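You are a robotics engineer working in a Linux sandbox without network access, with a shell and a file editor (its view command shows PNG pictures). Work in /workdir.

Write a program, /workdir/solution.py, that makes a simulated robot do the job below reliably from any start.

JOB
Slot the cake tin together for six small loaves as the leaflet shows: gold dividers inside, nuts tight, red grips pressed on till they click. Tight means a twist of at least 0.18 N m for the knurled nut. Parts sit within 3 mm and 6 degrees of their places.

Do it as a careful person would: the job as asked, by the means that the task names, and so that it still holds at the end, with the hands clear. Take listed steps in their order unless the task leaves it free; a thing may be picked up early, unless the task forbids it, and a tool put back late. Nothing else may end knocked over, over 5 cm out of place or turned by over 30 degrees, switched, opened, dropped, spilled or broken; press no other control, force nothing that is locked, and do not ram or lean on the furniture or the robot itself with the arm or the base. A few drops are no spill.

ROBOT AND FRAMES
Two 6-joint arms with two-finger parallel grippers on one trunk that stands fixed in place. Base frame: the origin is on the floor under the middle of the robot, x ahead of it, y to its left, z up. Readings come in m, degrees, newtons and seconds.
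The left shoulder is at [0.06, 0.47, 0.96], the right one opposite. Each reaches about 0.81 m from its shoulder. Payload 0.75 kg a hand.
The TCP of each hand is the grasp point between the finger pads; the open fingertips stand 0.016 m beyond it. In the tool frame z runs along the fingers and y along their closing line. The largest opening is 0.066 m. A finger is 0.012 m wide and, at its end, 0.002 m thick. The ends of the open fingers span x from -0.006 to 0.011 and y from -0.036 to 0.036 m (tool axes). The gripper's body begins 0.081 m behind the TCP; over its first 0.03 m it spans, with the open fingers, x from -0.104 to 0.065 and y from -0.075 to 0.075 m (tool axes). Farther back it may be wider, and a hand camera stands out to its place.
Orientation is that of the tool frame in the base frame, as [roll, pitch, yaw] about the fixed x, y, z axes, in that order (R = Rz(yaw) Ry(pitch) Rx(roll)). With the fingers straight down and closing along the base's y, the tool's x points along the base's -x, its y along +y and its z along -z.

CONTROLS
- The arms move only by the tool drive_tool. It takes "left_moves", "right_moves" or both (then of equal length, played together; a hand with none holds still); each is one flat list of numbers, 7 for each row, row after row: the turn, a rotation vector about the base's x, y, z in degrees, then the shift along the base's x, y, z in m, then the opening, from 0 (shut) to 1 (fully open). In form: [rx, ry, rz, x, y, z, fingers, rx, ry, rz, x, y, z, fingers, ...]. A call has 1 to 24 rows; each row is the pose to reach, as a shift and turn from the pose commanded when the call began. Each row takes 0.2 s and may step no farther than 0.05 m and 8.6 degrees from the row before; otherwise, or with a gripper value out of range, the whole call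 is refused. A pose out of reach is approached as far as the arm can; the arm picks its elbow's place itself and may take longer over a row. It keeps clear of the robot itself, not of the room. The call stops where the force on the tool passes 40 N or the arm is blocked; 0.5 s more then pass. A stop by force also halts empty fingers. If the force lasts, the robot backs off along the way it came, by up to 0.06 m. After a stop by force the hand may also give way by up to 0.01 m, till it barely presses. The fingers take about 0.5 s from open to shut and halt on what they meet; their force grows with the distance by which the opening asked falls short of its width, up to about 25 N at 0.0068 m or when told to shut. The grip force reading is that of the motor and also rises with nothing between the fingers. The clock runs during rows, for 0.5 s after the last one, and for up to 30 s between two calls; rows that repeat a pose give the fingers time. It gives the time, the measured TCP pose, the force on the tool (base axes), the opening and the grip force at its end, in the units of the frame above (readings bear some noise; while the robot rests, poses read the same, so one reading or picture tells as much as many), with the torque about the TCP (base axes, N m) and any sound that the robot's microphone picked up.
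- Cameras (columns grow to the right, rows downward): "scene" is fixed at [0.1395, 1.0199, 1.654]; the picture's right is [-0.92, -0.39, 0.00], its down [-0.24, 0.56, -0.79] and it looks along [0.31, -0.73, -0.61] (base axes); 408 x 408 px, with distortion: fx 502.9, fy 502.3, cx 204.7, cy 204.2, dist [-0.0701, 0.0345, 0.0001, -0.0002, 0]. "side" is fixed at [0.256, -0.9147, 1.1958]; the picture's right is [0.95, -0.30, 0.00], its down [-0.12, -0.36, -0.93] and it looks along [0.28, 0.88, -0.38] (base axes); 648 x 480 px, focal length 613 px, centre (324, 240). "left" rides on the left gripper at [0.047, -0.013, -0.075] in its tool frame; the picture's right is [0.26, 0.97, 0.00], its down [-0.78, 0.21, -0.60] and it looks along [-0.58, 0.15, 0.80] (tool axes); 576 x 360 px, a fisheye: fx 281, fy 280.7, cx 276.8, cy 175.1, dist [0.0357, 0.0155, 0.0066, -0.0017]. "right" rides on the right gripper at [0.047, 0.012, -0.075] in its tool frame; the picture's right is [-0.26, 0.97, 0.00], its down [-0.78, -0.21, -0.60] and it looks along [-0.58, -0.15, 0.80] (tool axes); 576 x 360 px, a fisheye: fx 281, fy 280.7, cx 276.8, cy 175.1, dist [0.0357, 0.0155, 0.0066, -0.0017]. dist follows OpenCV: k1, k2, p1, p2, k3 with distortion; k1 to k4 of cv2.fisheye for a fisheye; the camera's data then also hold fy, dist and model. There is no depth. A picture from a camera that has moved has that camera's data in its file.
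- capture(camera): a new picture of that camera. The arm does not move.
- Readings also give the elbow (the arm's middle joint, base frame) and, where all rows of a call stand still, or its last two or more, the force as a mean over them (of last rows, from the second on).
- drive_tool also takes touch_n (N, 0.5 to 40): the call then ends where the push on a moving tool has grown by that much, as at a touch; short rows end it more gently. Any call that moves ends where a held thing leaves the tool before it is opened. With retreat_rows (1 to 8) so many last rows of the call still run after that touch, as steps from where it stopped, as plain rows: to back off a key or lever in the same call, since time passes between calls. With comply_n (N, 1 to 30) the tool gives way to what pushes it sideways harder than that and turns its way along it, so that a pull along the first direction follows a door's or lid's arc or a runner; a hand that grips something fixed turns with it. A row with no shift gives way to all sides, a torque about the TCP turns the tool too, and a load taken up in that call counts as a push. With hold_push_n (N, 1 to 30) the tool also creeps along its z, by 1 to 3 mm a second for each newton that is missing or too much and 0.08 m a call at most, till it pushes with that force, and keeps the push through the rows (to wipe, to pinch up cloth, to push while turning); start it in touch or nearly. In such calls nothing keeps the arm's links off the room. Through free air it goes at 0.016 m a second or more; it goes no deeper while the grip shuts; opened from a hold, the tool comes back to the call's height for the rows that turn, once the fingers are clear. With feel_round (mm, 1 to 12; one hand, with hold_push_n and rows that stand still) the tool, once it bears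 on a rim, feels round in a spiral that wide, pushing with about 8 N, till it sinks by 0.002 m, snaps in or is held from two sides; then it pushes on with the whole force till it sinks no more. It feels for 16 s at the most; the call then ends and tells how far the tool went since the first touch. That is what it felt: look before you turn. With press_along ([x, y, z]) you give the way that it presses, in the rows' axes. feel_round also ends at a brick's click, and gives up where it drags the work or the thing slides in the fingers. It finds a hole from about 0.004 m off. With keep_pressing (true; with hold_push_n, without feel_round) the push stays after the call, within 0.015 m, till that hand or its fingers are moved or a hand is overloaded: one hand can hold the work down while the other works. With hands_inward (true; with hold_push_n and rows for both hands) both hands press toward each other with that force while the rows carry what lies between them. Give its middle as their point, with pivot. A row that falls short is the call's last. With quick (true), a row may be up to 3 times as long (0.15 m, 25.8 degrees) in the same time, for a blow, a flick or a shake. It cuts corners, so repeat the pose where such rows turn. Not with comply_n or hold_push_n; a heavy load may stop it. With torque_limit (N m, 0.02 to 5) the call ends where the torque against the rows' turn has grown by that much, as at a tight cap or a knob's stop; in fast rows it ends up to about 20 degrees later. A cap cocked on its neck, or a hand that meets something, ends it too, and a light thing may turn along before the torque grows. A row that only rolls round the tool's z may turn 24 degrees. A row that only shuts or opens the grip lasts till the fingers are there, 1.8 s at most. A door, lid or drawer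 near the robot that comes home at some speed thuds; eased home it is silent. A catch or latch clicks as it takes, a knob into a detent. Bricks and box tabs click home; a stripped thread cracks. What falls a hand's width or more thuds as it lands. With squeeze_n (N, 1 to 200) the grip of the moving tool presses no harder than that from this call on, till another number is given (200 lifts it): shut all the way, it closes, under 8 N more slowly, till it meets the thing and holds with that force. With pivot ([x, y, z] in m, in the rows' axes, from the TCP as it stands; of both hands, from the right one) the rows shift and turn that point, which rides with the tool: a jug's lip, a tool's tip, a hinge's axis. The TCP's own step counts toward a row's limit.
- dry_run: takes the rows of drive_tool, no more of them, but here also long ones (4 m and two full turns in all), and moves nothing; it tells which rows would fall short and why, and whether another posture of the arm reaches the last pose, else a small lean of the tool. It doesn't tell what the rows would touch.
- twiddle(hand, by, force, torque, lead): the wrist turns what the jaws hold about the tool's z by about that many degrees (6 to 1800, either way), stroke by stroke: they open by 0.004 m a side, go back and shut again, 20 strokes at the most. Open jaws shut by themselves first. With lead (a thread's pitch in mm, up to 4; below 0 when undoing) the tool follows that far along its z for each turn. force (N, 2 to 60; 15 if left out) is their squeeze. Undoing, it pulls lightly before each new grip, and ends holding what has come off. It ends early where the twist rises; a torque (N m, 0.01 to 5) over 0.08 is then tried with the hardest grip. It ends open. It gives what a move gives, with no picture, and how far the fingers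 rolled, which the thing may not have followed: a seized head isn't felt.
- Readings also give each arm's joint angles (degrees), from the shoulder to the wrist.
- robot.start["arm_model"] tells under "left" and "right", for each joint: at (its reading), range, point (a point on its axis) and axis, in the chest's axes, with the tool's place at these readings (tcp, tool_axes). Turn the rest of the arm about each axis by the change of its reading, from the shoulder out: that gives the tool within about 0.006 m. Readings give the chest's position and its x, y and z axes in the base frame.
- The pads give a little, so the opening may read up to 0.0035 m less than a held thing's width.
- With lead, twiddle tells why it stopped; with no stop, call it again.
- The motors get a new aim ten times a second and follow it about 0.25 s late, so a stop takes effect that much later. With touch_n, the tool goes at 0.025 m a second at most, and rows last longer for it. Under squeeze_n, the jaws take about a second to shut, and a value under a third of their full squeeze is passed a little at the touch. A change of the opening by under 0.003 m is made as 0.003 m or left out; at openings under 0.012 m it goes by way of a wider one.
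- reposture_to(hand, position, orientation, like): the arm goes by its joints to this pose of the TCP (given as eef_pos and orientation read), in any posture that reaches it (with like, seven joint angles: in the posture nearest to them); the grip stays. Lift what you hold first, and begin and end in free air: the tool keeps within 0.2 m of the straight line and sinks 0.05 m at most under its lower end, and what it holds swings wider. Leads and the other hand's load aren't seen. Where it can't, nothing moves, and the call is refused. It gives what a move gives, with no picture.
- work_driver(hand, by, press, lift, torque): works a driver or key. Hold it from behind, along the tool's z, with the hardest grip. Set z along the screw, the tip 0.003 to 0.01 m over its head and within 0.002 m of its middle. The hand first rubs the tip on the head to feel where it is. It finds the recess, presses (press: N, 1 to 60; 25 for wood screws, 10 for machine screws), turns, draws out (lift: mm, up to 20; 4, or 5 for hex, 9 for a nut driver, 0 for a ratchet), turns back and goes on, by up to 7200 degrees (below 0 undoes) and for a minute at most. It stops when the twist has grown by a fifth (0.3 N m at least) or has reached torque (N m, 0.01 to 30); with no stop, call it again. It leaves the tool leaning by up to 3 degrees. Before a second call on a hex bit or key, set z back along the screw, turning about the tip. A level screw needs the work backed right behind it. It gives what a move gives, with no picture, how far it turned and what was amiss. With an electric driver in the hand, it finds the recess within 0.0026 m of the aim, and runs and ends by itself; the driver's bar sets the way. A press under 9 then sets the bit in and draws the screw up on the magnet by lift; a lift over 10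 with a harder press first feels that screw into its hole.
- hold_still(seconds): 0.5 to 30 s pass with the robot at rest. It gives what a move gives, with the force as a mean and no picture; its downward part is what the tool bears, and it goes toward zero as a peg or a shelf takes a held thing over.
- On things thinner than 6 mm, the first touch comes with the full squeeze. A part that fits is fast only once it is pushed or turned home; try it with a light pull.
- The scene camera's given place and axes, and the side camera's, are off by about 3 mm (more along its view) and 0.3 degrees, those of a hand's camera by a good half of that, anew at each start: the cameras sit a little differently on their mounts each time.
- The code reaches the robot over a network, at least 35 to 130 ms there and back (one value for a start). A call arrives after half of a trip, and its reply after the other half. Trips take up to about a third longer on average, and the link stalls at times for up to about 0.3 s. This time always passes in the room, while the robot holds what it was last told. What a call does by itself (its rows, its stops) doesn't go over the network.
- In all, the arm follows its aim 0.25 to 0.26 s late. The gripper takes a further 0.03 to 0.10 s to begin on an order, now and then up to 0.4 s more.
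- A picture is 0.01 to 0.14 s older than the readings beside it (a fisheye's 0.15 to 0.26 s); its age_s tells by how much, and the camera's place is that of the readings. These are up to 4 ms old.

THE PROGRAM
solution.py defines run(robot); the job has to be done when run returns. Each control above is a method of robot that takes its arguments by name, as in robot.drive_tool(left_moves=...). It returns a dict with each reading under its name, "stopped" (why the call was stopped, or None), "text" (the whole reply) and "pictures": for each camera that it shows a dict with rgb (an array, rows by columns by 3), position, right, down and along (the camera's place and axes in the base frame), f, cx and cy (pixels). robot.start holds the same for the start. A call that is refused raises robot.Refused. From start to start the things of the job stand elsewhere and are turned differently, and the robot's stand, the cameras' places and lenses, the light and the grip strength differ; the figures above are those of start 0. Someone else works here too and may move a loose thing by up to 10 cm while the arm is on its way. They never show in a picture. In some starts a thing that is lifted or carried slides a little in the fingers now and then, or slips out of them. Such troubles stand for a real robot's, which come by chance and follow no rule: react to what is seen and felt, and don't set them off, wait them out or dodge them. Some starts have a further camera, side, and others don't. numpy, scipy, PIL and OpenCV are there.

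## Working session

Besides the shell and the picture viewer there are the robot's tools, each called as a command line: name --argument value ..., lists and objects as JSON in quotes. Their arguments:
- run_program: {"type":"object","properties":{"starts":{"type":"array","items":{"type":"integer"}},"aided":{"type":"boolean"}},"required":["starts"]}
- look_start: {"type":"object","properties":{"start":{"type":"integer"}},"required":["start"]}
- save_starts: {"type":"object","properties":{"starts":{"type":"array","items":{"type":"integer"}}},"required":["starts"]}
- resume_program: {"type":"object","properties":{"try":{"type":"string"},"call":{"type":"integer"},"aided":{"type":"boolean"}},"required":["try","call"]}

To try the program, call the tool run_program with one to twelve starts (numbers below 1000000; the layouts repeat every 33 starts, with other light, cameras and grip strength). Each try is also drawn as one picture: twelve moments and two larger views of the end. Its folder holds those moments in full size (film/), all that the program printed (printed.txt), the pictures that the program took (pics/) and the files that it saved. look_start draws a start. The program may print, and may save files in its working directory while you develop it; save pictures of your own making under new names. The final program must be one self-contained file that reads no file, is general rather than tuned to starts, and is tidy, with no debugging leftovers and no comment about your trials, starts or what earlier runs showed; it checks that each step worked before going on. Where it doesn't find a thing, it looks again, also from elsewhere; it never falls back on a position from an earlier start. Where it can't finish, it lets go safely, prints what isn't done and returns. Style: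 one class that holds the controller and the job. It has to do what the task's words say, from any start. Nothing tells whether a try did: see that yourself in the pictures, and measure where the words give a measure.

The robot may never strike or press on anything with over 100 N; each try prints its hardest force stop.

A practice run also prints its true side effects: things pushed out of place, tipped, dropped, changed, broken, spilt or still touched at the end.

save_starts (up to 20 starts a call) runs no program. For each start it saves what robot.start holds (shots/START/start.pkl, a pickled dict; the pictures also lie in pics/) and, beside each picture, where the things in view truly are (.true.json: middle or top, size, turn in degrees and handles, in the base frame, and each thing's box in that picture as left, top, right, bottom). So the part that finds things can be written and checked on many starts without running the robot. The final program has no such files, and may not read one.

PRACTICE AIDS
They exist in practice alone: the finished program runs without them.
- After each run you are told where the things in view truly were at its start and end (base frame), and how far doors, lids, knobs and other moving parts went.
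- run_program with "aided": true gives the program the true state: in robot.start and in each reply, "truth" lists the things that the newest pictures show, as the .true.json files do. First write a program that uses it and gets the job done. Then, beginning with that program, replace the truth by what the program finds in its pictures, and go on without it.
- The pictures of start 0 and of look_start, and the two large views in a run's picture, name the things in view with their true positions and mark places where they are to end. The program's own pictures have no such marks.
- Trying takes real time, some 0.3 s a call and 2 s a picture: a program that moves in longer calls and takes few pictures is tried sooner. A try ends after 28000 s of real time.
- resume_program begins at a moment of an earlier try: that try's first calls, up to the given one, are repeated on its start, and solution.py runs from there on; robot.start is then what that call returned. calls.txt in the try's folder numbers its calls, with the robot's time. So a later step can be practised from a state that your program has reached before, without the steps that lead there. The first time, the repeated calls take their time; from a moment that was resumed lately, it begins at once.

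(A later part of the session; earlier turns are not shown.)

```bash
cd /workdir; cat p4_b_survey.py p4_g_grips.py
```

```text
    # ---- finding things

    def locate(self, node, views, low, high, yaws):
        """Searches a part of the table for the plate or a stand, with the walls that it carries."""
        group = [node] + [wall for wall in self.walls if hangs_on(wall, node)]
        known = [body for body in self.bodies if not hangs_on(body, node)]
        fixed = [view for view in views if view.node.parent is None]
        guesses = []
        for some in [fixed] * bool(fixed) + [[view] for view in views if view.node.parent is not None]:
            for frame, merit in sweep(some, node, group, low, high, yaws, solids_of(known), count=2):
                taken = any(apart(frame, body.local)[0] < 0.18 for body in known if body.parent is None)
                if merit > 3 and not taken and all(apart(frame, other)[0] > 8 * MM for other in guesses):
                    guesses.append(frame)
        before, best = node.local, None
        self.loosen(node, planar(12, 3), anew=True)
        for node.local in guesses:
            result = self.weigh(views, group + known, 6000)
            count, share = self.evidence(result, node)
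            result.frame, result.worth = node.local, result.merit - 0.3 * result.count.sum()
            if count > 30 and share > 0.42 and (best is None or result.worth > best.worth):
                best = result
        node.local = before if best is None else best.frame
        if best is not None:
            self.bodies = known + group + [body for body in without(self.bodies, *known, *group)]
            self.believe(best)
        return best is not None

    def reconcile(self, views):
        """Fits the belief to some views, and calibrates an arm anew if its picture doesn't agree with the rest."""
        result = self.weigh(views, self.bodies, 6000)
        doubtful = [(arm, view) for view, share in zip(views, result.by_view) for arm in self.arms
                    if view.node.parent is arm.hand and share < 0.64]
        if doubtful:
            for node in (self.plate, self.small, self.large):
                self.loosen(node, planar(2, 0.4))
            for arm, view in doubtful:
                self.calibrate(arm, view)
            result = self.weigh(views, self.bodies)
        if result.total > 0.4:
            self.believe(result)

    def survey(self):
        """Finds the stands and the plate, which way the pegs run and which walls are gold."""
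        regions = [(self.small, (0.35, 0.05), (0.72, 0.52), np.arange(-114, -65, 3) * DEG),
                   (self.large, (0.35, -0.55), (0.72, -0.1), np.arange(-24, 25, 3) * DEG),
                   (self.plate, (0.3, -0.25), (0.72, 0.25), np.arange(-45, 45, 3) * DEG)]
        kept = []
        for left, right, lean in (((0.34, 0.3), (0.37, -0.1), -6), ((0.33, 0.1), (0.37, -0.36), -3),
                                  ((0.3, 0.45), (0.3, -0.02), -14), ((0.42, 0.3), (0.42, -0.25), 0)):
            self.fly([(arm, pose((*place, 1.04), hand_axes(0, lean * DEG)))
                      for arm, place in zip(self.arms, (left, right))], 1.0)
            views = self.views(*self.arms, fixed=True)
            if self.bodies:
                self.reconcile(views)
            for _ in range(2):
                found = [region for region in regions if self.locate(region[0], views, *region[1:])]
                regions = without(regions, *found)
                if found:
                    self.reconcile(views)
            if not regions:
                for view in views:
                    view.by_hand, view.node = view.node.parent is not None, make_node(world(view.node))
                kept += views
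                if len(kept) > len(views) and self.tell_pegs([view for view in kept if view.by_hand]):
                    break
        else:
            raise RuntimeError("can't make out the " + (regions[0][0].name if regions else "pegs"))
        for stand, golden in ((self.small, 1), (self.large, 2)):
            order = np.argsort(-goldness(kept, stand.walls, solids_of(self.bodies)))
            for rank, index in enumerate(order):
                stand.walls[index].gold = rank < golden
            stand.home = stand.local
        self.front = apply(self.small.local, box_corners(*self.small.shape.boxes[0]))[:, 0].min()
        # The leaflet leans behind the stands, and the hands keep out of there.
        x, y = self.front + 0.365, (self.small.local + self.large.local)[1, 3] / 2
        self.backdrop = np.array([(x + 0.3 * z, y + side, TABLE + z)
                                  for side in np.linspace(-0.18, 0.18, 19) for z in np.linspace(0, 0.33, 17)])

    def tell_pegs(self, views):
        """Turns the plate's frame so that its x runs along the pegs' rows. False if the pictures don't tell."""
        solids = solids_of(without(self.bodies, self.plate))
        frames = [self.plate.local @ flat(0, 0, 0, angle) for angle in (0, 90 * DEG)]
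        found = [peg_darkness(views, frame, solids) for frame in frames]
        dark = [np.mean(values) if values else 0.08 for values in found]
        if not any(found) or abs(dark[0] - dark[1]) < 0.12:
            return False
        self.plate.local = frames[np.argmax(dark)]
        self.loosen(self.plate, planar(1.5, 0.4), anew=True)
        return True

    def confirm(self, node, *arms):
        """Looks at the plate or a stand, and searches for it if it isn't where it was. True if it was there."""
        result = self.look(*arms)
        count, share = self.evidence(result, node)
        if count > 15 and share > 0.4:
            return True
        place, yaw = node.local[:3, 3], yaw_of(node.local)
        for attempt in range(3):
            if attempt:
                heading = bearing(arms[0], place) + (attempt - 1) * 0.5
                self.fly([(arms[0], self.viewpoint(arms[0], place, 0.3, heading))], CARRY_HEIGHT)
            views = self.views(*arms, fixed=True)
            if self.locate(node, views, place - 0.13, place + 0.13, yaw + np.arange(-42, 43, 3) * DEG):
                self.reconcile(views)
                return False
        raise RuntimeError(f"can't find the {node.name}")

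    def board_edge(self, place):
        """How far a place lies outside the small stand's board, and the heading that leads out over the nearest edge."""
        distance, out = off_board(self.small.local, self.small.shape, place)
        return distance, yaw_of(self.small.local) + np.arctan2(out[1], out[0])

    def supports(self, place, size):
        """The floors on which a thing of this size may lie at a place, and the edge on which it may lean, if any."""
        outside, heading = self.board_edge(place)
        on_plate = np.abs(apply(inverse(self.plate.local), place)[:2]).max() < PLATE_HALF
        floors = [TABLE + BOARD_THICK] * int(outside < 7 * MM) + [TABLE + PLATE_THICK * on_plate] * int(outside > 5 * MM)
        return floors, heading if -5 * MM < outside < size + 10 * MM else None

    def note_loose(self, view, low=SEARCH_LOW, high=SEARCH_HIGH):
        """Brings the list of loose nuts and grips up to date with a view."""
        others = [body for body in self.bodies if body.parent is not None]
        solids = solids_of(others) + [(self.plate.local, np.array([[(-0.11, -0.11, 0), (0.11, 0.11, 0.1)]]))] * any(
            body.parent is self.plate for body in others)
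        eye, found = world(view.node)[:3, 3], []
        for name, shape, spot, fit_part, least in (("nut", NUT, spot_nuts, fit_nut, 0.5),
                                                   ("grip", GRIP, spot_grips, fit_grip, 0.3)):
            for guess in spot(view, solids, low, high):
                result = fit_part([view], guess, *self.supports(guess[:3, 3], shape.points[:, 0].max()), others)
                part = make_node(result.frame, None, shape, name)
                part.flat, part.range = result.flat, length(result.frame[:3, 3] - eye)
                shows = np.isfinite(seen_colours([view], apply(part.local, shape.points), [])).mean()
                fresh = all(apart(part.local, other.local)[0] > 0.015 for other in found)
                if result.merit > least and shows > 0.85 and fresh:
                    found.append(part)
        for old in self.loose:
            place = world(old)[:3, 3]
            around = place + np.c_[circle(0.02, 6), np.zeros(6)]
            in_sight = (not np.isnan(seen_colours([view], around, solids)).any() and length(place - eye) < 0.3
                        and np.all((low < around[:, :2]) & (around[:, :2] < high)))
            same = [part for part in found if part.name == old.name and length(part.local[:3, 3] - place) < 0.02]
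            if same and same[0].range > 1.5 * old.range and apart(same[0].local, world(old))[0] < 6 * MM:
                found = without(found, same[0])
            elif same or in_sight:
                self.loose = without(self.loose, old)
        for part in found:
            if self.board_edge(part.local[:3, 3])[0] < 0:
                hang(part, self.small)
        self.loose += found
        return found

    def parts(self, name):
        return [part for part in self.loose if part.name == name]

    def search_loose(self, wanted, most=None):
        """Looks over the table around the small stand and the tin till `wanted` is satisfied with what lies there."""
        arm = self.left
        arm.opening = OPEN
        places = [apply(self.small.local, (x, y, 0)) for x, y in (
            (0.11, -0.1), (-0.08, -0.1), (0.19, -0.14), (0, -0.2), (-0.2, -0.05), (0.07, 0.04), (-0.08, 0.05),
            (0.2, -0.02), (-0.2, -0.18), (0.3, -0.12), (0, -0.08), (0.2, 0.1), (-0.3, -0.1))]
        for place in (places + list(self.plate.local[:3, 3] + np.c_[circle(0.17, 6), np.zeros(6)]))[:most]:
            self.fly([(arm, self.viewpoint(arm, place, 0.26))], CARRY_HEIGHT)
            self.note_loose(self.look(arm).views[0])
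            if wanted():
                return True
        return False

    # ---- grips

    def grip_tools(self, frame, side):
        """Tool poses, by their lean, that hold a grip in its place on a side wall."""
        seat = frame @ side.seat
        heading = yaw_of(facing(seat, bearing(self.left, seat[:3, 3])))
        return {lean: pinch(seat[:3, 3], hand_axes(heading, lean * DEG), 5 * MM) for lean in range(0, 33, 8)}

    def grip_efforts(self, frame, side):
        return {lean: effort(self.left, shifted(tool, 0.02 * Z)) + lean / 150
                for lean, tool in self.grip_tools(frame, side).items()}

    def grip_strain(self, frame, side):
        """How awkward it is to press on a grip there; it takes the table under that place to bear the push."""
        overhang = self.front - 0.035 - (frame @ side.seat)[0, 3]
        return max(1 + overhang / 0.04, min(self.grip_efforts(frame, side).values()))

    def choose_grip_hold(self, grip, side):
        if not grip.flat or world(grip)[2, 2] < 0.9:
            return None
        efforts = self.grip_efforts(self.plate.local, side)
        leans = [lean for lean in efforts if efforts[lean] <= max(1, min(efforts.values()))]
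        holds = [hold for hold in self.part_holds(grip, leans, by_ends=False) if hold.raised < MM]
        return min(holds, key=lambda hold: hold.cost + 2 * efforts[hold.lean] ** 2, default=None)

    def press(self, arm, clicks):
        """Pushes straight down, harder and harder, till one more click is heard, the hand slips or the push is very firm."""
        lowest = arm.hand.local[2, 3] - 7 * MM
        for force in range(4, 61, 4):
            lead = SOFTNESS * (-force * jacobian(arm, arm.joints)[2])
            aim = self.aim_for(arm, arm.joints, np.clip(lead / (0.2 * DEG), -1, 1)) + lead
            reply = self.send({arm.side: [aim] * 2}, True)
            if (self.clicks > clicks or reply["stopped"] or reply[arm.side + "_ft_force"][2] > 34
                    or arm.hand.local[2, 3] < lowest):
                break
        self.relax(arm)
        return self.clicks > clicks

    def set_grip(self, side):
        """Brings the held grip's slot down over a side wall. False if it doesn't go on."""
        arm, grip = self.left, self.left.held
        heading = yaw_of(self.grip_tools(self.plate.local, side)[0] @ inverse(arm.hand.local) @ world(grip))
        side.seat = inverse(self.plate.local) @ facing(self.plate.local @ side.seat, heading)
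        tool = self.tool_for(arm, side.seat)
        self.watch(self.right, (self.plate.local @ side.seat)[:3, 3], tool)
        self.carry(arm, shifted(tool, 0.04 * Z))
        for height in (0.026, *[0.018] * 5):
            self.see_held(arm, self.right)
            tool = self.tool_for(arm, side.seat)
            self.go([(arm, shifted(tool, height * Z))], 0.8 * MM, 0.012)
            if height < 0.02 and self.lower(arm, tool, 6 * MM) < 7 * MM:
                return True
        return False

    def press_from_above(self, side):
        """Presses on a grip that sits on its wall with the shut fingertips. True if it clicks."""
        arm, efforts = self.left, self.grip_efforts(self.plate.local, side)
        axes = self.grip_tools(self.plate.local, side)[min(efforts, key=efforts.get)][:3, :3]
        arm.opening = 0
        for height in (0.05, 0.012):
            tool = pinch(apply(world(side.part), GRIP_HALF[2] * Z), axes, 0)
            self.fly([(arm, shifted(tool, height * Z))])
            self.confirm(self.plate, arm)
        clicks = self.clicks
        self.lower(arm, shifted(pinch(apply(world(side.part), GRIP_HALF[2] * Z), axes, 0), -3 * MM * Z), 6 * MM)
        clicked = self.press(arm, clicks)
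        self.rise(0.05, arm)
        return clicked

    def fit_grip_on(self, side):
        arm = self.left
        if side.part is None:
            hold, clicks = self.fetch("grip", lambda grip: self.choose_grip_hold(grip, side)), self.clicks
            if not self.set_grip(side):
                raise RuntimeError("a grip doesn't go on to its wall")
            self.install(arm.held, side)
            arm.held = None
            side.done = self.press(arm, clicks)
            self.let_go(hold.opening, arm, height=0.06)
            self.look(*self.arms)
        for _ in range(2):
            side.done = side.done or self.press_from_above(side)
        if not side.done:
            self.fallen.append(side.part)
            raise RuntimeError("a grip doesn't click")
```

```bash
cd /workdir; cat p4_h_job.py p5_run.py s6.py devwrap.py mk.sh
```

```text
    # ---- mishaps

    def shows(self, part):
        """Looks at a part from up to two sides. True if it is where it is believed to be."""
        place = apply(world(part), part.shape.points.mean(0))
        arm = min((arm for arm in self.arms if arm.held is None), key=lambda arm: length(place - arm.shoulder))
        arm.opening = OPEN
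        for swing in (0.5, -0.5):
            tool = self.viewpoint(arm, place, 0.2, bearing(arm, place) + swing, 55, self.other(arm).hand.local)
            self.fly([(arm, tool)], CARRY_HEIGHT)
            count, share = self.evidence(self.look(arm), part)
            if count > 8 and share > 0.45:
                return True
        return False

    def find_fallen(self, part):
        """Sees whether a part has dropped into a place of its own. A nut or a grip that hasn't is searched for later."""
        last = world(part)
        if part.name == "wall":
            rests = [(part.stand, part.home), (self.plate, part.seat), (self.plate, shifted(part.seat, SLOT_DEEP * Z))]
            for part.parent, part.local in sorted(rests, key=lambda rest: length((rest[0].local @ rest[1] - last)[:2, 3])):
                self.loosen(part, spread((8, 0.6, 2), (2, 1.5, 0.3)), anew=True)
                if self.shows(part):
                    return
            raise RuntimeError("a wall has fallen over")
        self.loose = without(self.loose, part)
        for place in self.corners + self.sides:
            if place.part is None and place.name == part.name and apart(self.plate.local @ place.seat, last)[0] < 0.03:
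                self.install(part, place)
            if place.part is part and not self.shows(part):
                place.part, self.bodies, self.nodes = None, without(self.bodies, part), without(self.nodes, part)

    def free_hands(self):
        """Takes the load off the hands, opens those that carry nothing, and lifts them clear."""
        for arm in filter(self.has_lost, self.arms):
            hang(arm.held, None)
            self.fallen.append(arm.held)
            arm.held = None
        self.relax(*self.arms)
        for arm in self.arms:
            if arm.held is None:
                self.let_go(arm.opening or min(OPEN, arm.gap + 0.016), arm, height=np.clip(0.97 - arm.hand.local[2, 3], 0, 0.06))
            else:
                self.rise(max(0, CARRY_HEIGHT - arm.hand.local[2, 3]) if arm.held.name == "wall" else 0.025, arm, step=0.012)

    def put_back(self, arm):
        """Sets a held wall back into its stand, or a nut or a grip on to the board."""
        part = arm.held
        if part.name == "wall":
            tool = part.stand.local @ part.home @ inverse(world(part)) @ arm.hand.local
            self.fly([(arm, shifted(tool, 0.03 * Z))], CARRY_HEIGHT)
            self.go([(arm, shifted(tool, 0.025 * Z))], MM)
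            self.lower(arm, tool)
            hang(part, part.stand)
            self.let_go(WALL_OPENING, arm, height=0.06)
        else:
            puts = self.puts(part, arm.gap + 0.016, range(0, 33, 8))
            held = inverse(arm.hand.local) @ world(part)
            put = min(puts, key=lambda put: put.cost + angle_between((put.tool @ held)[:3, 2], Z) / (10 * DEG))
            self.set_down(arm, put.tool, put.opening)

    def recover(self):
        """Gets the hands free, and sees where things are now."""
        self.free_hands()
        if self.front is None:
            return
        for node in (self.plate, self.small, self.large):
            self.loosen(node, planar(3, 1))
        if self.left.held is not None and self.left.held.name != "wall":
            self.put_back(self.left)
        arm, place = self.left if self.left.held is None else self.right, self.plate.local[:3, 3]
        arm.opening = OPEN
        self.fly([(arm, self.viewpoint(arm, place, 0.3, avoid=self.other(arm).hand.local))], CARRY_HEIGHT)
        self.confirm(self.plate, arm)
        while self.fallen:
            self.find_fallen(self.fallen[0])
            self.fallen.pop(0)

    def persist(self, step):
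        """Does a step, and takes it up again after a mishap. False if it can't be done."""
        for attempt in range(10):
            try:
                if attempt:
                    self.recover()
                step()
                return True
            except Exception as trouble:
                print("Trouble:", trouble)
        return False

    # ---- the steps of the leaflet

    def prepare(self):
        work = self.work_pose()
        self.make_room(work)
        self.turn_tin(work)
        self.park(self.right)

    def side_walls(self):
        if self.small.walls[-1].parent is self.small and (slide := self.stand_slide(self.plate.local)).any():
            self.slide_stand(self.left, self.small, self.small.walls[0], slide)
        self.place_walls(self.left, self.small, False, LONG_ROWS[::2])

    def middle_divider(self):
        wall = next(wall for wall in self.small.walls if wall.gold)
        back = (self.small.home - self.small.local)[:3, 3]
        if wall.parent is self.small and length(back) > 0.042:
            self.slide_stand(self.left, self.small, wall, back - 0.034 * unit(back))
        self.place_walls(self.left, self.small, True, LONG_ROWS[1:2])
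        self.park(self.left)

    def end_walls(self):
        self.place_walls(self.right, self.large, False, CROSS_ROWS[::3])

    def cross_dividers(self):
        self.place_walls(self.right, self.large, True, CROSS_ROWS[1:3])
        self.centre_walls()

    def fit_all(self, places, strain, fit_on):
        """Puts a nut on each stud or a grip on each side wall, beginning with any that is half done."""
        while bare := sorted((place for place in places if not place.done), key=lambda place: place.part is None):
            fit_on(self.present(bare, strain))

    def nuts(self):
        self.fit_all(self.corners, self.stud_strain, self.fit_nut_on)

    def grips(self):
        self.fit_all(self.sides, self.grip_strain, self.fit_grip_on)

    def withdraw(self):
        for arm in self.arms:
            if arm.held is not None:
                self.put_back(arm)
        self.park(*self.arms)

    def steps(self):
        return [self.survey, self.prepare, self.side_walls, self.middle_divider, self.end_walls, self.cross_dividers,
                self.nuts, self.grips]

    def do_job(self):
        self.take_weight(self.arms)
        steps = self.steps()
        while steps and self.persist(steps[0]):
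            steps.pop(0)
        if steps:
            print("Not done:", ", ".join(step.__name__.replace("_", " ") for step in steps))
            self.fallen = []
            self.persist(self.free_hands)
        self.persist(self.withdraw)


def run(robot):
    TinFitter(robot).do_job()
VERBOSE=True; KEEP=False; MOST=12
def script(j,index):
    j.take_weight(j.arms)
    for j.index,step in enumerate(j.steps()):
        if j.index>=index:
            if not j.persist(step): shout('NOT DONE',step.__name__); break
            j.checkpoint(j.index+1)
    j.persist(j.withdraw); shout('END',j.verdict(),getattr(j,'mishaps',''))


# ---- dev only
import pickle, glob, os
np.set_printoptions(precision=1, suppress=True, linewidth=200)
_print=print; _log=open('log.txt','w')
def print(*a): _print(*a,file=_log,flush=True)
def shout(*a): print(*a); _print(*a)
class Proxy:
    def __init__(self, robot): self.r=robot; self.start=robot.start; self.n=0; self.truth=robot.start.get('truth') or []; self.clock=robot.start.get('clock',0); self.last=None; self.log=[]; self.Refused=robot.Refused
    def __getattr__(self, name):
        def call(**k):
            r=getattr(self.r,name)(**k); self.n+=1; self.last=name
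            if r.get('truth') and name=='capture': self.truth=r['truth']
            self.clock=r.get('clock',self.clock)
            if name!='capture': self.reply=r
            if r.get('stopped') and 'torque grew' not in r['stopped']: print('   [stop] %.0fs'%self.clock, r['stopped'][11:75])
            if r.get('heard'): print('   [sound] %.0fs #%d'%(self.clock,self.n),r['heard'])
            return r
        return call
TRUE={'floor plate':('tin floor plate',),'small stand':('small wall stand',),'large stand':('large wall stand',),'wall':('side wall','end wall','middle divider','cross divider'),'nut':('knurled nut',),'grip':('tin grip',)}
class Dev(TinFitter):
    def err(self,node):
        F=world(node); c=apply(F,(0,0,{'wall':0.035,'floor plate':0.042,'small stand':0.014,'large stand':0.014}.get(node.name,0)))
        T=[t for t in self.robot.truth if t['name'] in TRUE[node.name]]
        if not T: return '?'
        t=min(T,key=lambda t:length(t['centre']-c)); per=np.pi/2 if node.name=='floor plate' else np.pi
        return '%s y%.1f t%d'%((c-t['centre'])/MM,wrap(yaw_of(F)-t['yaw']*DEG,per)/DEG,t['tilt'])
    def look(self,*arms):
        r=TinFitter.look(self,*arms)
        if VERBOSE>1 or r.total<0.5: print('   look %d %s %.2f n%d strain %.1f'%(self.robot.n,''.join(a.side[0] for a in arms),r.total,r.count.sum(),r.strain),' '.join('%d'%(100*s) if c>8 else '-' for s,c in zip(r.share,r.count)))
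        if KEEP: self.robot.log.append(dict(n=self.robot.n,views=[(v.shot,world(v.node),v.free>0.5,v.solids) for v in r.views],bodies=[(world(b),b.name,b.shape) for b in self.bodies],truth=self.robot.truth))
        return r
    def calibrate(self,arm,view):
        b=arm.errors[:6]/DEG; TinFitter.calibrate(self,arm,view); self.say('calibrate',arm.side,b,arm.errors[:6]/DEG)
    def say(self,*a): print('%4.0fs #%d'%(self.robot.clock,self.robot.n),*a)
    def press(self,arm,clicks):
        z=arm.hand.local[2,3]; n=self.robot.n; ok=TinFitter.press(self,arm,clicks); self.say(' press',ok,'steps',self.robot.n-n-1,'sank %.1f'%((z-arm.hand.local[2,3])/MM),'lean %.0f'%(angle_between(arm.hand.local[:3,2],-Z)/DEG)); return ok
    def lower(self,arm,goal,stage=12*MM):
        left=TinFitter.lower(self,arm,goal,stage)
        if VERBOSE and arm.held is not None and arm.held.name!='wall': self.say('  lower left %.1f'%(left/MM),(arm.hand.local-goal)[:2,3]/MM,'Fz',self.robot.reply[arm.side+'_ft_force'][2])
        return left
    def screw(self,nut,angle,fast=False,**k):
        z=nut.local[2,3]; r=TinFitter.screw(self,nut,angle,fast,**k); A=self.left
        self.tw=getattr(self,'tw',[])+['%.1f'%((z-NUT_SEAT)/MM) if fast else '%d:%d/%d%s'%(A.joints[5]/DEG,15.5/DEG*(A.aim-A.bias-A.joints)[5],100*r['left_wrist_torque'][2],'S'*bool(r['stopped']))]; return r
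    def tighten(self,nut):
        t=TinFitter.tighten(self,nut); A=self.left
        if VERBOSE: self.say('  ',*self.tw,'| z %.1f twist %.2f'%((nut.local[2,3]-NUT_SEAT)/MM,t),'walk',(apply(A.hand.local,A.ahead*X)-A.axis)/MM,'gap %.1f'%(A.gap/MM))
        self.tw=[]; return t
    def see_held(self,arm,*w):
        TinFitter.see_held(self,arm,*w)
        if VERBOSE>1 or VERBOSE and arm.held.name=='grip': self.say(' held',self.err(arm.held),'| plate',self.err(self.plate),'| pad',(step_of(arm.pad.local)-np.r_[PAD,0,0,0])/spread(1,1))
    def lower_wall(self,arm,wall):
        n=self.robot.n; left=TinFitter.lower_wall(self,arm,wall); self.low='lowered left %.1f in %d calls'%(left/MM,self.robot.n-n); return left
    def seat_error(self,wall):
        e=TinFitter.seat_error(self,wall); self.say(getattr(self,'low',''),'seat err %.1f'%(e/MM),step_of(inverse(wall.seat)@wall.local)/spread(1,1),'t'+self.err(wall).split('t')[-1]); return e
    def walls_offset(self):
        o=TinFitter.walls_offset(self); self.say(' offset %.1f'%(o/MM),self.grid()); return o
    def persist(self,step):
        def logged():
            try: step()
            except Exception as e: self.tb(e); raise
        return TinFitter.persist(self,logged)
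    def tb(self,e):
        import traceback; self.mishaps=getattr(self,'mishaps',[])+['%d:%s'%(self.robot.clock,str(e)[:34])]
        self.say('!!',type(e).__name__,'/'.join('%s:%d'%(f.name,f.lineno) for f in traceback.extract_tb(e.__traceback__)[1:]))
        if len(self.mishaps)>MOST: raise KeyboardInterrupt
    def recover(self):
        try: TinFitter.recover(self)
        except Exception as e: self.tb(e); raise
        self.say('recovered',self.err(self.plate)); self.checkpoint(self.index)
    def shows(self,part):
        ok=TinFitter.shows(self,part); self.say(' shows',part.name,ok,self.err(part)); return ok
    def carry(self,arm,goal):
        self.carried=1; TinFitter.carry(self,arm,goal)
    def fly(self,goals,height=CLEAR_HEIGHT):
        if getattr(self,'carried',0) and VERBOSE>1: self.say(' carry at %.3f'%height)
        self.carried=0; TinFitter.fly(self,goals,height)
    def fit_grip_on(self,c):
        TinFitter.fit_grip_on(self,c); self.say('grip',self.grid()); self.checkpoint(self.index)
    def verdict(self):
        T={}
        for cam in ['scene','left','right']: self.robot.capture(camera=cam); T.update({(t['name'],*np.round(t['centre'],3)):t for t in self.robot.truth})
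        T=list(T.values()); P=[t for t in T if 'plate' in t['name']][0]; out=[]
        W=[(0,r,-0.0032) for r in LONG_ROWS]+[(r,0,-0.0032) for r in CROSS_ROWS]
        for name,seats in (('wall',W),('nut',[c.seat[:3,3]-0.042*Z for c in self.corners]),('grip',[c.seat[:3,3]-0.042*Z for c in self.sides])):
            L=(np.array([t['centre'] for t in T if t['name'] in TRUE[name]]+[[9,9,9]])-P['centre'])@self.plate.local[:3,:3]
            out.append(name+' '+' '.join('%.1f'%min(99,length(L-s).min()/MM) for s in np.array(seats)))
        out.append('tilt %d'%max(t['tilt'] for t in T if t['name'] in TRUE['wall']+TRUE['grip']))
        out+=['%s %.0f'%(s.name[0],apart(s.local,s.home)[0]/MM) for s in (self.small,self.large)]
        return ' | '.join(out)
    def close_on(self,goals,width,squeeze=200):
        ok=TinFitter.close_on(self,goals,width,squeeze)
        if VERBOSE>1 or not ok: self.say(' close',ok,[(a.side[0],'%.1f'%(a.gap/MM),(a.hand.local-g)[:3,3]/MM) for a,g in goals])
        return ok
    def slide_stand(self,arm,stand,wall,shift):
        b=stand.local; TinFitter.slide_stand(self,arm,stand,wall,shift); self.say('slid',stand.name,shift/MM,'got',(stand.local-b)[:2,3]/MM,'%.1f'%(wrap(yaw_of(stand.local)-yaw_of(b))/DEG),self.err(wall))
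    def turn_tin(self,goal,*a):
        TinFitter.turn_tin(self,goal,*a); self.say('turned',goal[:2,3]/MM,'%.0f'%(yaw_of(goal)/DEG),'off',(self.plate.local-goal)[:2,3]/MM,'%.1f'%(wrap(yaw_of(self.plate.local)-yaw_of(goal))/DEG),self.err(self.plate),self.nut_angles())
    def move_part(self,part):
        self.say('move',part.name,world(part)[:3,3]/MM,self.err(part)); ok=TinFitter.move_part(self,part); self.say(' moved',ok,[(world(p)[:3,3]/MM,self.err(p)) for p in self.loose[-1:]]); return ok
    def nut_angles(self):
        T=self.robot.truth; P=[t for t in T if 'plate' in t['name']]; out=[]
        for c in self.corners:
            N=[t for t in T if 'nut' in t['name'] and c.part and length(t['centre']-world(c.part)[:3,3])<0.015]
            out.append('%d@%d'%((N[0]['yaw']-P[0]['yaw'])%360,1000*N[0]['centre'][2]) if N and P else '-')
        return out
    def fit_nut_on(self,c):
        TinFitter.fit_nut_on(self,c); self.say('nut',c.done,self.nut_angles(),self.err(self.plate),self.grid()); self.checkpoint(self.index)
    def grid(self):
        T=self.robot.truth; P=[t for t in T if 'plate' in t['name']]; W=[t for t in T if t['name'] in TRUE['wall'] and length(t['centre']-self.plate.local[:3,3])<0.13]
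        if not P or not W: return '?'
        L=(np.array([t['centre'] for t in W])-P[0]['centre'])@self.plate.local[:3,:3]; seats=np.array([(0,r,-0.0032) for r in LONG_ROWS]+[(r,0,-0.0032) for r in CROSS_ROWS])
        D=np.array([l-seats[length(seats-l).argmin()] for l in L])/MM
        return 'grid %s max %.1f'%(D.mean(0),length(D).max())
    def checkpoint(self,index):
        if self.robot.last!='drive_tool': self.send({'left':[self.left.aim]},True)
        state={k:v for k,v in self.__dict__.items() if k!='robot'}
        pickle.dump((index,state,self.robot.n),open('ck_%.2f.pkl'%self.robot.clock,'wb'))
        print('== checkpoint %d call %d t=%.0f'%(index,self.robot.n,self.robot.clock))
def run(robot):
    proxy=Proxy(robot); index=0
    if robot.start.get('clock',0)<1: job=Dev(proxy)
    else:
        f=max(glob.glob('/workdir/runs/*/ck_%.2f.pkl'%robot.start['clock']),key=os.path.getmtime)
        index,state,proxy.n=pickle.load(open(f,'rb')); job=Dev.__new__(Dev); job.__dict__.update(state); job.robot=proxy; job.readings=robot.start; job.mishaps=[]
        for n in job.bodies+job.loose: n.shape=next(k for k in (PLATE,LONG_WALL,CROSS_WALL,SMALL_STAND,LARGE_STAND,NUT,TAKEN_NUT,GRIP) if k.lines.shape==n.shape.lines.shape and k.boxes.shape==n.shape.boxes.shape)
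    try: script(job,index)
    except BaseException as e:
        pickle.dump((index,{k:v for k,v in job.__dict__.items() if k!='robot'},proxy.n),open('ck_9999.pkl','wb'))
        import traceback; shout('CRASH %.0fs'%proxy.clock,repr(e)[:150],'/'.join('%s:%d'%(f.name,f.lineno) for f in traceback.extract_tb(e.__traceback__)[1:]))
    finally:
        if KEEP: pickle.dump(proxy.log,open('log.pkl','wb'))
        print('end calls',proxy.n,'t',proxy.clock)
#!/bin/bash
# mk.sh script.py -> dev solution ; mk.sh -> final solution
cd /workdir
if [ -n "$1" ]; then cat p[1-4]_*.py devwrap.py $1 > solution.py; else cat p[1-5]_*.py > solution.py; fi
python -m pyflakes solution.py 2>/dev/null | head; python -c "import ast;ast.parse(open('/workdir/solution.py').read())"; wc -l solution.py
```

```bash
cd /workdir; cat runs/043_start3/log.txt | cut -c1-210 | head -120
```

```text
== checkpoint 1 call 13 t=40
  69s #33 slid large stand [ -0.4 -36.   -0. ] got [ -0.3 -36. ] 0.7 [ 3.2 -1.3 -0.1] y0.0 t2
 116s #70 turned [385.  -31.9] 135 off [-0.   0.1] -1.0 [ 2.   0.2 -0. ] y0.0 t0 ['-', '-', '-', '-']
== checkpoint 2 call 71 t=120
 169s #112 lowered left -0.3 in 23 calls seat err 2.2 [-1.1 -0.4 -0.9 -2.   0.4  0.1] t4
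 214s #148 lowered left -1.1 in 20 calls seat err 0.3 [ 0.2 -0.2 -1.3 -0.1 -0.3  0. ] t0
== checkpoint 3 call 149 t=216
 263s #187 lowered left -0.5 in 23 calls seat err 4.6 [-0.6 -0.4  0.2 -3.8 -0.2 -0.1] t6
 295s #221 lowered left -0.3 in 20 calls seat err 0.5 [ 0.1 -0.2 -0.8  0.2 -0.2 -0.1] t0
== checkpoint 4 call 222 t=301
 338s #256 lowered left 0.5 in 21 calls seat err 0.0 [ 0.8 -0.5 -0.4 -0.3 -0.2 -0.2] t0
 380s #291 lowered left -0.1 in 22 calls seat err 0.0 [ 0.7 -0.1 -0.6 -0.3 -0.2 -0.2] t0
== checkpoint 5 call 292 t=382
 423s #330 lowered left -0.3 in 24 calls seat err 0.0 [ 0.7  0.1 -0.6 -0.  -0.1 -0.1] t0
 469s #369 lowered left -0.2 in 25 calls seat err 0.0 [ 0.8  0.3 -0.7 -0.1 -0.2 -0. ] t0
 472s #373  offset -0.3 grid [-0.1 -0.1  0.2] max 0.8
== checkpoint 6 call 374 t=474
 484s #382  close False [('l', '0.0', array([ 1.7, -1.2, -0.2]))]
   [stop] 513s row 7 (left hand): the held thing left the tool; the commanded p
 514s #408 !! RuntimeError nuts:2552/fit_all:2549/fit_nut_on:2685/fit_nut_on:2326/carry:2651/carry:1419/fly:2654/fly:1409/drive:1367/send:1313
Trouble: the nut has slipped out of the fingers
 524s #415 recovered [ 2.4 -0.  -0. ] y0.1 t0
== checkpoint 6 call 416 t=526
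 562s #446   lower left 3.1 [-0.6 -0.5] Fz 12.6
 663s #495    6.2 6.2 5.7 4.7 4.0 2.8 -157:3/-2 -73:8/9 -66:3/-2 16:11/6 100:11/9 107:3/3 160:0/-17S | z 0.5 twist 0.05 walk [-0.  -0.5 -0. ] gap 24.1
 675s #504    -157:13/4 -149:3/-20S -144:34/32 -142:37/32 | z 0.8 twist 0.29 walk [-0.5  0.1  0.1] gap 24.1
 679s #509 nut True ['-', '-', '-', '162@821'] [ 2.8  0.9 -0. ] y-0.4 t0 grid [-0.  -0.8  0.2] max 1.8
== checkpoint 6 call 510 t=681
 719s #535 turned [385.    4.9] -3 off [ 6.8 -2.3] -2.2 [ 2.8  0.6 -0. ] y0.4 t0 ['-', '-', '-', '163@821']
 763s #571   lower left 2.8 [-0.6 -0.9] Fz 8.2
 887s #644    6.2 5.9 5.2 4.5 3.7 3.0 2.2 -157:17/14 -152:24/25 -150:29/24 -148:39/31 -145:35/33 | z 1.3 twist 0.30 walk [-0.8  0.8 -0.2] gap 25.3
 890s #649 nut True ['188@821', '-', '-', '163@821'] [ 2.1  1.5 -0. ] y0.4 t0 grid [-0.1 -0.4  0.2] max 0.9
== checkpoint 6 call 650 t=892
 944s #688   lower left 2.8 [ 0.2 -0.1] Fz 13.0
1020s #722    6.2 5.7 4.8 3.8 2.9 -157:10/6 -73:8/4 10:11/0 94:10/4 162:11/6 | z 1.0 twist 0.03 walk [ 0.3 -0.  -1.1] gap 24.2
1042s #732    -157:11/2 -73:11/4 11:5/4 94:10/11 101:6/5 161:19/9 | z 0.0 twist 0.04 walk [ 0.5 -0.4 -1. ] gap 24.1
1056s #742    -157:14/7 -144:4/-19S -139:33/25 -137:37/26 -134:37/35 | z 0.3 twist 0.25 walk [-0.6 -0.3  0.1] gap 24.1
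1059s #747 nut True ['188@821', '152@821', '-', '162@821'] [ 1.6  1.3 -0. ] y0.4 t0 grid [-0.3 -0.4  0.2] max 1.1
== checkpoint 6 call 748 t=1061
1104s #774 turned [396.4   4.8] -94 off [4.6 2.2] -0.2 [ 2.  2. -0.] y0.2 t0 ['188@821', '152@821', '-', '157@821']
1155s #811   lower left 2.7 [ 0.4 -0.1] Fz 14.5
1231s #846    6.2 5.1 4.3 3.5 2.6 -157:6/4 -73:7/3 10:6/-1 95:2/8 162:6/5 | z 0.9 twist 0.02 walk [ 0.1 -1.1 -0.5] gap 24.2
1252s #856    -157:12/2 -73:9/3 11:8/7 95:5/9 101:7/4 162:9/6 | z 0.0 twist 0.06 walk [ 1.1 -0.7 -0.4] gap 24.1
1265s #865    -157:11/1 -139:3/-20S -135:31/26 -132:34/31 | z 0.0 twist 0.25 walk [-1.   0.1  0.1] gap 24.1
1269s #870 nut True ['188@821', '152@821', '196@821', '157@821'] [ 2.6  1.2 -0. ] y0.2 t0 grid [ 0.3 -0.3  0.2] max 1.2
== checkpoint 6 call 871 t=1270
== checkpoint 7 call 871 t=1270
1270s #871 move grip [410.8 415.6 755.9] [ 2.8  2.6 -0.1] y0.3 t90
1306s #886   lower left -0.0 [-0.6  1.2] Fz 3.4
1310s #890  moved True [(array([460.6, 215.1, 756. ]), '[3.6 2.1 0. ] y-0.2 t90')]
1310s #890 move grip [460.6 215.1 756. ] [3.6 2.1 0. ] y-0.2 t90
1347s #908   lower left -1.1 [-2.5 -0.2] Fz 4.6
1350s #912  moved True [(array([419.3, 244.3, 755.7]), '[ 2.3  2.3 -0.3] y0.4 t90')]
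1350s #912 move grip [419.3 244.3 755.7] [ 2.3  2.3 -0.3] y0.4 t90
1362s #915  moved False []
1400s #933  held [ 1.9  1.6 -1. ] y0.2 t0 | plate [ 2.7  0.8 -0. ] y0.1 t0 | pad [ 0.1 -0.5  2.3 -0.  -1.  -0.1]
1405s #939  held [ 2.1  1.6 -1.3] y0.3 t1 | plate [ 2.7  0.9 -0. ] y0.1 t0 | pad [ 0.2 -0.6  2.1  0.1 -0.8 -0.4]
1415s #949   lower left 0.7 [ 0.4 -0.7] Fz 8.3
   [sound] 1418s #952 snap
1419s #953  press True steps 3 sank 0.9 lean 1
1421s #957 grip grid [ 0.  -0.4  0.2] max 1.3
== checkpoint 7 call 958 t=1424
1424s #958 move grip [418.4 243.8 756.1] [1.4 1.8 0.1] y0.4 t90
1429s #960  moved False []
1437s #963 move grip [419.  244.2 756.1] [2.  2.2 0.1] y0.6 t90
1447s #965  moved False []
1454s #968 move grip [419.1 244.2 756.1] [2.1 2.2 0.1] y0.7 t90
1464s #970  moved False []
1472s #973 move grip [419.  244.3 756.1] [2.  2.3 0.1] y0.7 t90
1481s #975  moved False []
1489s #978 move grip [419.  244.2 756.1] [2.  2.2 0.1] y0.7 t90
1499s #980  moved False []
1507s #983 move grip [419.  244.2 756.1] [2.  2.2 0.1] y0.5 t90
1516s #985  moved False []
1524s #988 move grip [418.9 244.3 756.2] [1.9 2.3 0.2] y0.8 t90
1534s #990  moved False []
1542s #993 move grip [419.  244.3 756.1] [2.  2.3 0.1] y0.7 t90
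1551s #995  moved False []
1559s #998 move grip [419.  244.3 756.1] [2.  2.3 0.1] y0.7 t90
1567s #1000  moved False []
1574s #1003 move grip [419.  244.2 756.1] [2.  2.2 0.1] y0.7 t90
1583s #1005  moved False []
1590s #1008 move grip [419.  244.3 756.1] [2.  2.3 0.1] y0.7 t90
1600s #1010  moved False []
1607s #1013 move grip [418.8 244.2 756.1] [1.8 2.2 0.1] y0.6 t90
1616s #1015  moved False []
1616s #1015 !! RuntimeError grips:2555/fit_all:2549/fit_grip_on:2656/fit_grip_on:2414/fetch:1803
Trouble: can't get hold of a grip
1627s #1022 recovered [ 3.   1.2 -0. ] y0.3 t0
== checkpoint 7 call 1023 t=1629
1631s #1025 move grip [419.4 243.8 756.1] [2.4 1.8 0.1] y0.6 t90
1639s #1027  moved False []
1647s #1030 move grip [419.4 243.9 756.1] [2.4 1.9 0.1] y0.6 t90
1655s #1032  moved False []
1663s #1035 move grip [418.6 244.  756.2] [1.6 2.  0.2] y0.6 t90
1671s #1037  moved False []
1678s #1040 move grip [418.7 244.3 756.1] [1.7 2.3 0.1] y0.7 t90
1687s #1042  moved False []
1695s #1045 move grip [418.9 244.1 756.1] [1.9 2.1 0.1] y0.4 t90
1704s #1047  moved False []
1711s #1050 move grip [418.9 244.2 756.1] [1.9 2.2 0.1] y0.6 t90
1719s #1052  moved False []
1727s #1055 move grip [418.8 244.3 756.1] [1.8 2.3 0.1] y0.7 t90
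1736s #1057  moved False []
1743s #1060 move grip [419.  244.2 756.2] [2.  2.2 0.2] y0.8 t90
1751s #1062  moved False []
1759s #1065 move grip [419.  244.1 756.1] [2.  2.1 0.1] y0.6 t90
1767s #1067  moved False []
1775s #1070 move grip [419.  244.2 756.1] [2.  2.2 0.1] y0.8 t90
1783s #1072  moved False []
1791s #1075 move grip [418.9 244.2 756.1] [1.9 2.2 0.1] y0.5 t90
1799s #1077  moved False []
1807s #1080 move grip [418.9 244.2 756.1] [1.9 2.2 0.1] y0.5 t90
1815s #1082  moved False []
1815s #1082 !! RuntimeError grips:2555/fit_all:2549/fit_grip_on:2656/fit_grip_on:2414/fetch:1803
Trouble: can't get hold of a grip
1826s #1089 recovered [ 2.7  1.1 -0. ] y0.3 t0
== checkpoint 7 call 1090 t=1828
1831s #1092 move grip [418.8 243.8 756.1] [1.8 1.8 0.1] y0.5 t90
1839s #1094  moved False []
```

```bash
cd /workdir; cat p1_geo.py; cat p3_r_hand.py
```

```text
"""Slots the cake tin together: walls, dividers, nuts and grips."""
import time
from itertools import product
from types import SimpleNamespace as Record

import cv2
import numpy as np
from scipy.linalg import block_diag
from scipy.ndimage import maximum_filter, maximum_filter1d, uniform_filter1d
from scipy.spatial import ConvexHull
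from scipy.spatial.distance import cdist
from scipy.spatial.transform import Rotation

MM = 0.001
DEG = np.pi / 180
X, Y, Z = np.eye(3)


# ---------------------------------------------------------------- geometry

def turn(vector):
    """Rotation matrix of a rotation vector."""
    return cv2.Rodrigues(np.asarray(vector, float))[0]


def turn_of(matrix):
    """Rotation vector of a rotation matrix or a pose."""
    return Rotation.from_matrix(matrix[:3, :3]).as_rotvec()


def pose(place=(0, 0, 0), axes=np.eye(3)):
    result = np.eye(4)
    result[:3, :3], result[:3, 3] = axes[:3, :3], place
    return result


def flat(x, y, z, yaw=0.0):
    return pose((x, y, z), turn(yaw * Z))


def nudge(step):
    """Pose of a small step: three shifts, then three turns."""
    return pose(step[:3], turn(step[3:]))


def step_of(frame):
    return np.r_[frame[:3, 3], turn_of(frame)]


def inverse(frame):
    return pose(-frame[:3, :3].T @ frame[:3, 3], frame[:3, :3].T)


def apply(frame, points):
    return np.asarray(points, float) @ frame[:3, :3].T + frame[:3, 3]


def shifted(frame, shift):
    return pose(frame[:3, 3] + shift, frame)


def yaw_of(frame):
    return np.arctan2(frame[1, 0], frame[0, 0])


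def facing(frame, heading):
    """The frame or its half turn about z, whichever has its x nearer to the heading."""
    return frame if np.cos(yaw_of(frame) - heading) > 0 else frame @ flat(0, 0, 0, np.pi)


def wrap(angle, period=2 * np.pi):
    return (angle + period / 2) % period - period / 2


def length(vector):
    return np.linalg.norm(vector, axis=-1)


def unit(vector):
    return vector / (length(vector)[..., None] + 1e-12)


def angle_between(a, b):
    return np.arccos(np.clip(unit(a) @ unit(b), -1, 1))


def spread(shift_mm, turn_deg):
    """Standard deviations of a step, each given once or for the three axes."""
    return np.r_[np.broadcast_to(shift_mm, 3) * MM, np.broadcast_to(turn_deg, 3) * DEG]


def circle(radius, count=12):
    angles = np.arange(count) * 2 * np.pi / count
    return radius * np.c_[np.cos(angles), np.sin(angles)]


def box_corners(low, high):
    return np.array([(x, y, z) for x in (low[0], high[0]) for y in (low[1], high[1]) for z in (low[2], high[2])])


def rpy_axes(angles):
    return Rotation.from_euler("xyz", angles, degrees=True).as_matrix()


def hand_axes(heading, lean=0.0, roll=0.0):
    """Fingers down, leaning towards the heading, then rolled about themselves."""
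    return turn(heading * Z) @ turn(-lean * Y) @ np.diag([-1.0, 1, -1]) @ turn(roll * Z)


# ---------------------------------------------------------------- the hand

OPEN, TIP, PAD_X = 0.066, 0.016, 3 * MM
# One finger, in tool axes with y counted outwards from its pad: three edges that show, and three convex lumps.
FINGER_EDGES = MM * np.array([[(8, 0.3, 16), (-2.3, 0.3, 16)], [(-2.3, 0.3, 16), (-26.9, 7.2, -52)],
                              [(8.1, 0.7, 16), (18.8, 22.1, -35)]])
FINGER_LUMPS = [MM * np.array([(x, y, z) for x, z, *across in lump for y in across]) for lump in (
    [(8, 16, 0, 1), (-2.3, 16, 0, 1), (-27, -52, 7, 22), (19, -35, 5, 22), (-27, -62, 7, 25)],
    [(19, -36, 5, 25), (25, -43, 6, 25), (27, -50, 6, 25), (25, -58, 7, 25), (-25, -62, 7, 25)],
    [(19, -56, 7, 26), (19, -90, 9, 26), (-20, -56, 7, 26), (-20, -90, 9, 26)])]


BODY_LUMPS = [box_corners(*box) * MM for box in (((-104, -75, -125), (65, 75, -81)), ((30, -35, -110), (68, 35, -68)),
                                                 ((-50, -50, -230), (50, 50, -110)))]
FINGER_FACES, BODY_FACES = ([np.unique(ConvexHull(lump).equations.round(6), axis=0) for lump in lumps]
                            for lumps in (FINGER_LUMPS, BODY_LUMPS))


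def hand_points(tool, gap):
    """The corners of a hand."""
    fingers = np.vstack(FINGER_LUMPS) + gap / 2 * Y
    return apply(tool, np.vstack([fingers, fingers * (1, -1, 1), *BODY_LUMPS]))


HAND_BALLS = MM * np.array([(0, 50, -98, 36), (0, -50, -98, 36), (-70, 0, -115, 52), (40, 0, -98, 46), (0, 0, -130, 55),
                            (0, 0, -195, 50), (0, 35, -50, 34), (0, -35, -50, 34), (0, 0, -5, 42)])


def hands_gap(a, b):
    """The room between two hands, for tool poses or arrays of them."""
    a, b = (np.einsum("...ij,kj->...ki", tool[..., :3, :3], HAND_BALLS[:, :3]) + tool[..., None, :3, 3]
            for tool in (np.asarray(a), np.asarray(b)))
    return np.min(length(a[..., None, :] - b[..., None, :, :]) - np.add.outer(*[HAND_BALLS[:, 3]] * 2), (-2, -1))


def room(tool, gap, points, floor):
    """The least distance of a hand's fingers, and of its body, from these points and from the floor."""
    local = apply(inverse(tool), points)
    local = local[length(local + 0.08 * Z) < 0.2]
    folded = np.c_[local[:, 0], np.abs(local[:, 1]) - gap / 2, local[:, 2]]
    heights = hand_points(tool, gap)[:, 2] - floor
    count = 8 * len(BODY_LUMPS)
    return [min(low.min(), *((spots @ faces[:, :3].T + faces[:, 3]).max(1).min(initial=1) for faces in lumps))
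            for spots, lumps, low in ((folded, FINGER_FACES, heights[:-count] + 0.01), (local, BODY_FACES, heights[-count:]))]


def pinch(point, axes, depth):
    """The tool pose with these axes whose pads are centred on a point and reach so far below it."""
    corners = np.array([(8 * MM, 0, TIP), (-2.3 * MM, 0, TIP)]) @ axes.T
    back = (-depth - (corners[:, 2].min() - corners[:, 2].mean())) / axes[2, 2]
    return pose(point + axes[:, 2] * back - corners.mean(0), axes)


def finger_shape(gap):
    return make_shape([line(*(edge + gap / 2 * Y) * (1, side, 1), np.zeros(3), spacing=2 * MM)
                       for edge in FINGER_EDGES for side in (-1, 1)])


def finger_mask(shot, mount, gap):
    """The pixels of a hand camera that show the hand's own fingers or lie outside the lens."""
    rows, columns = shot["rgb"].shape[:2]
    grid = np.stack(np.meshgrid(np.arange(1, columns, 3), np.arange(1, rows, 3)), -1)
    sight = rays(shot, grid)
    covered = sight[:, 2] < np.cos(1.08)
    sight = sight @ mount[:3, :3].T
    for lump in FINGER_LUMPS:
        for side in (-1, 1):
            faces = ConvexHull((lump + gap / 2 * Y) * (1, side, 1) - mount[:3, 3]).equations
            closing = sight @ faces[:, :3].T
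            times = -faces[:, 3] / np.where(np.abs(closing) < 1e-9, 1e-9, closing)
            enter = np.where(closing < 0, times, 0).max(1)
            covered |= enter < np.where(closing >= 0, times, 1).min(1)
    mask = cv2.resize(covered.reshape(grid.shape[:2]).astype(np.uint8), (columns, rows), interpolation=cv2.INTER_NEAREST)
    return cv2.dilate(mask, cv2.getStructuringElement(cv2.MORPH_ELLIPSE, (11, 11)))


def find_mount(shot, gap, given):
    """The camera's true place on the hand, from a picture of its own open fingers."""
    node = make_node(given)
    fingers = make_node(np.eye(4), shape=finger_shape(gap))
    result = fit([make_view(shot, node)], [fingers], [node], spread((1.6, 1.6, 3), 0.15), draws=1000)
    return node.local if result.total > 0.3 else given
```

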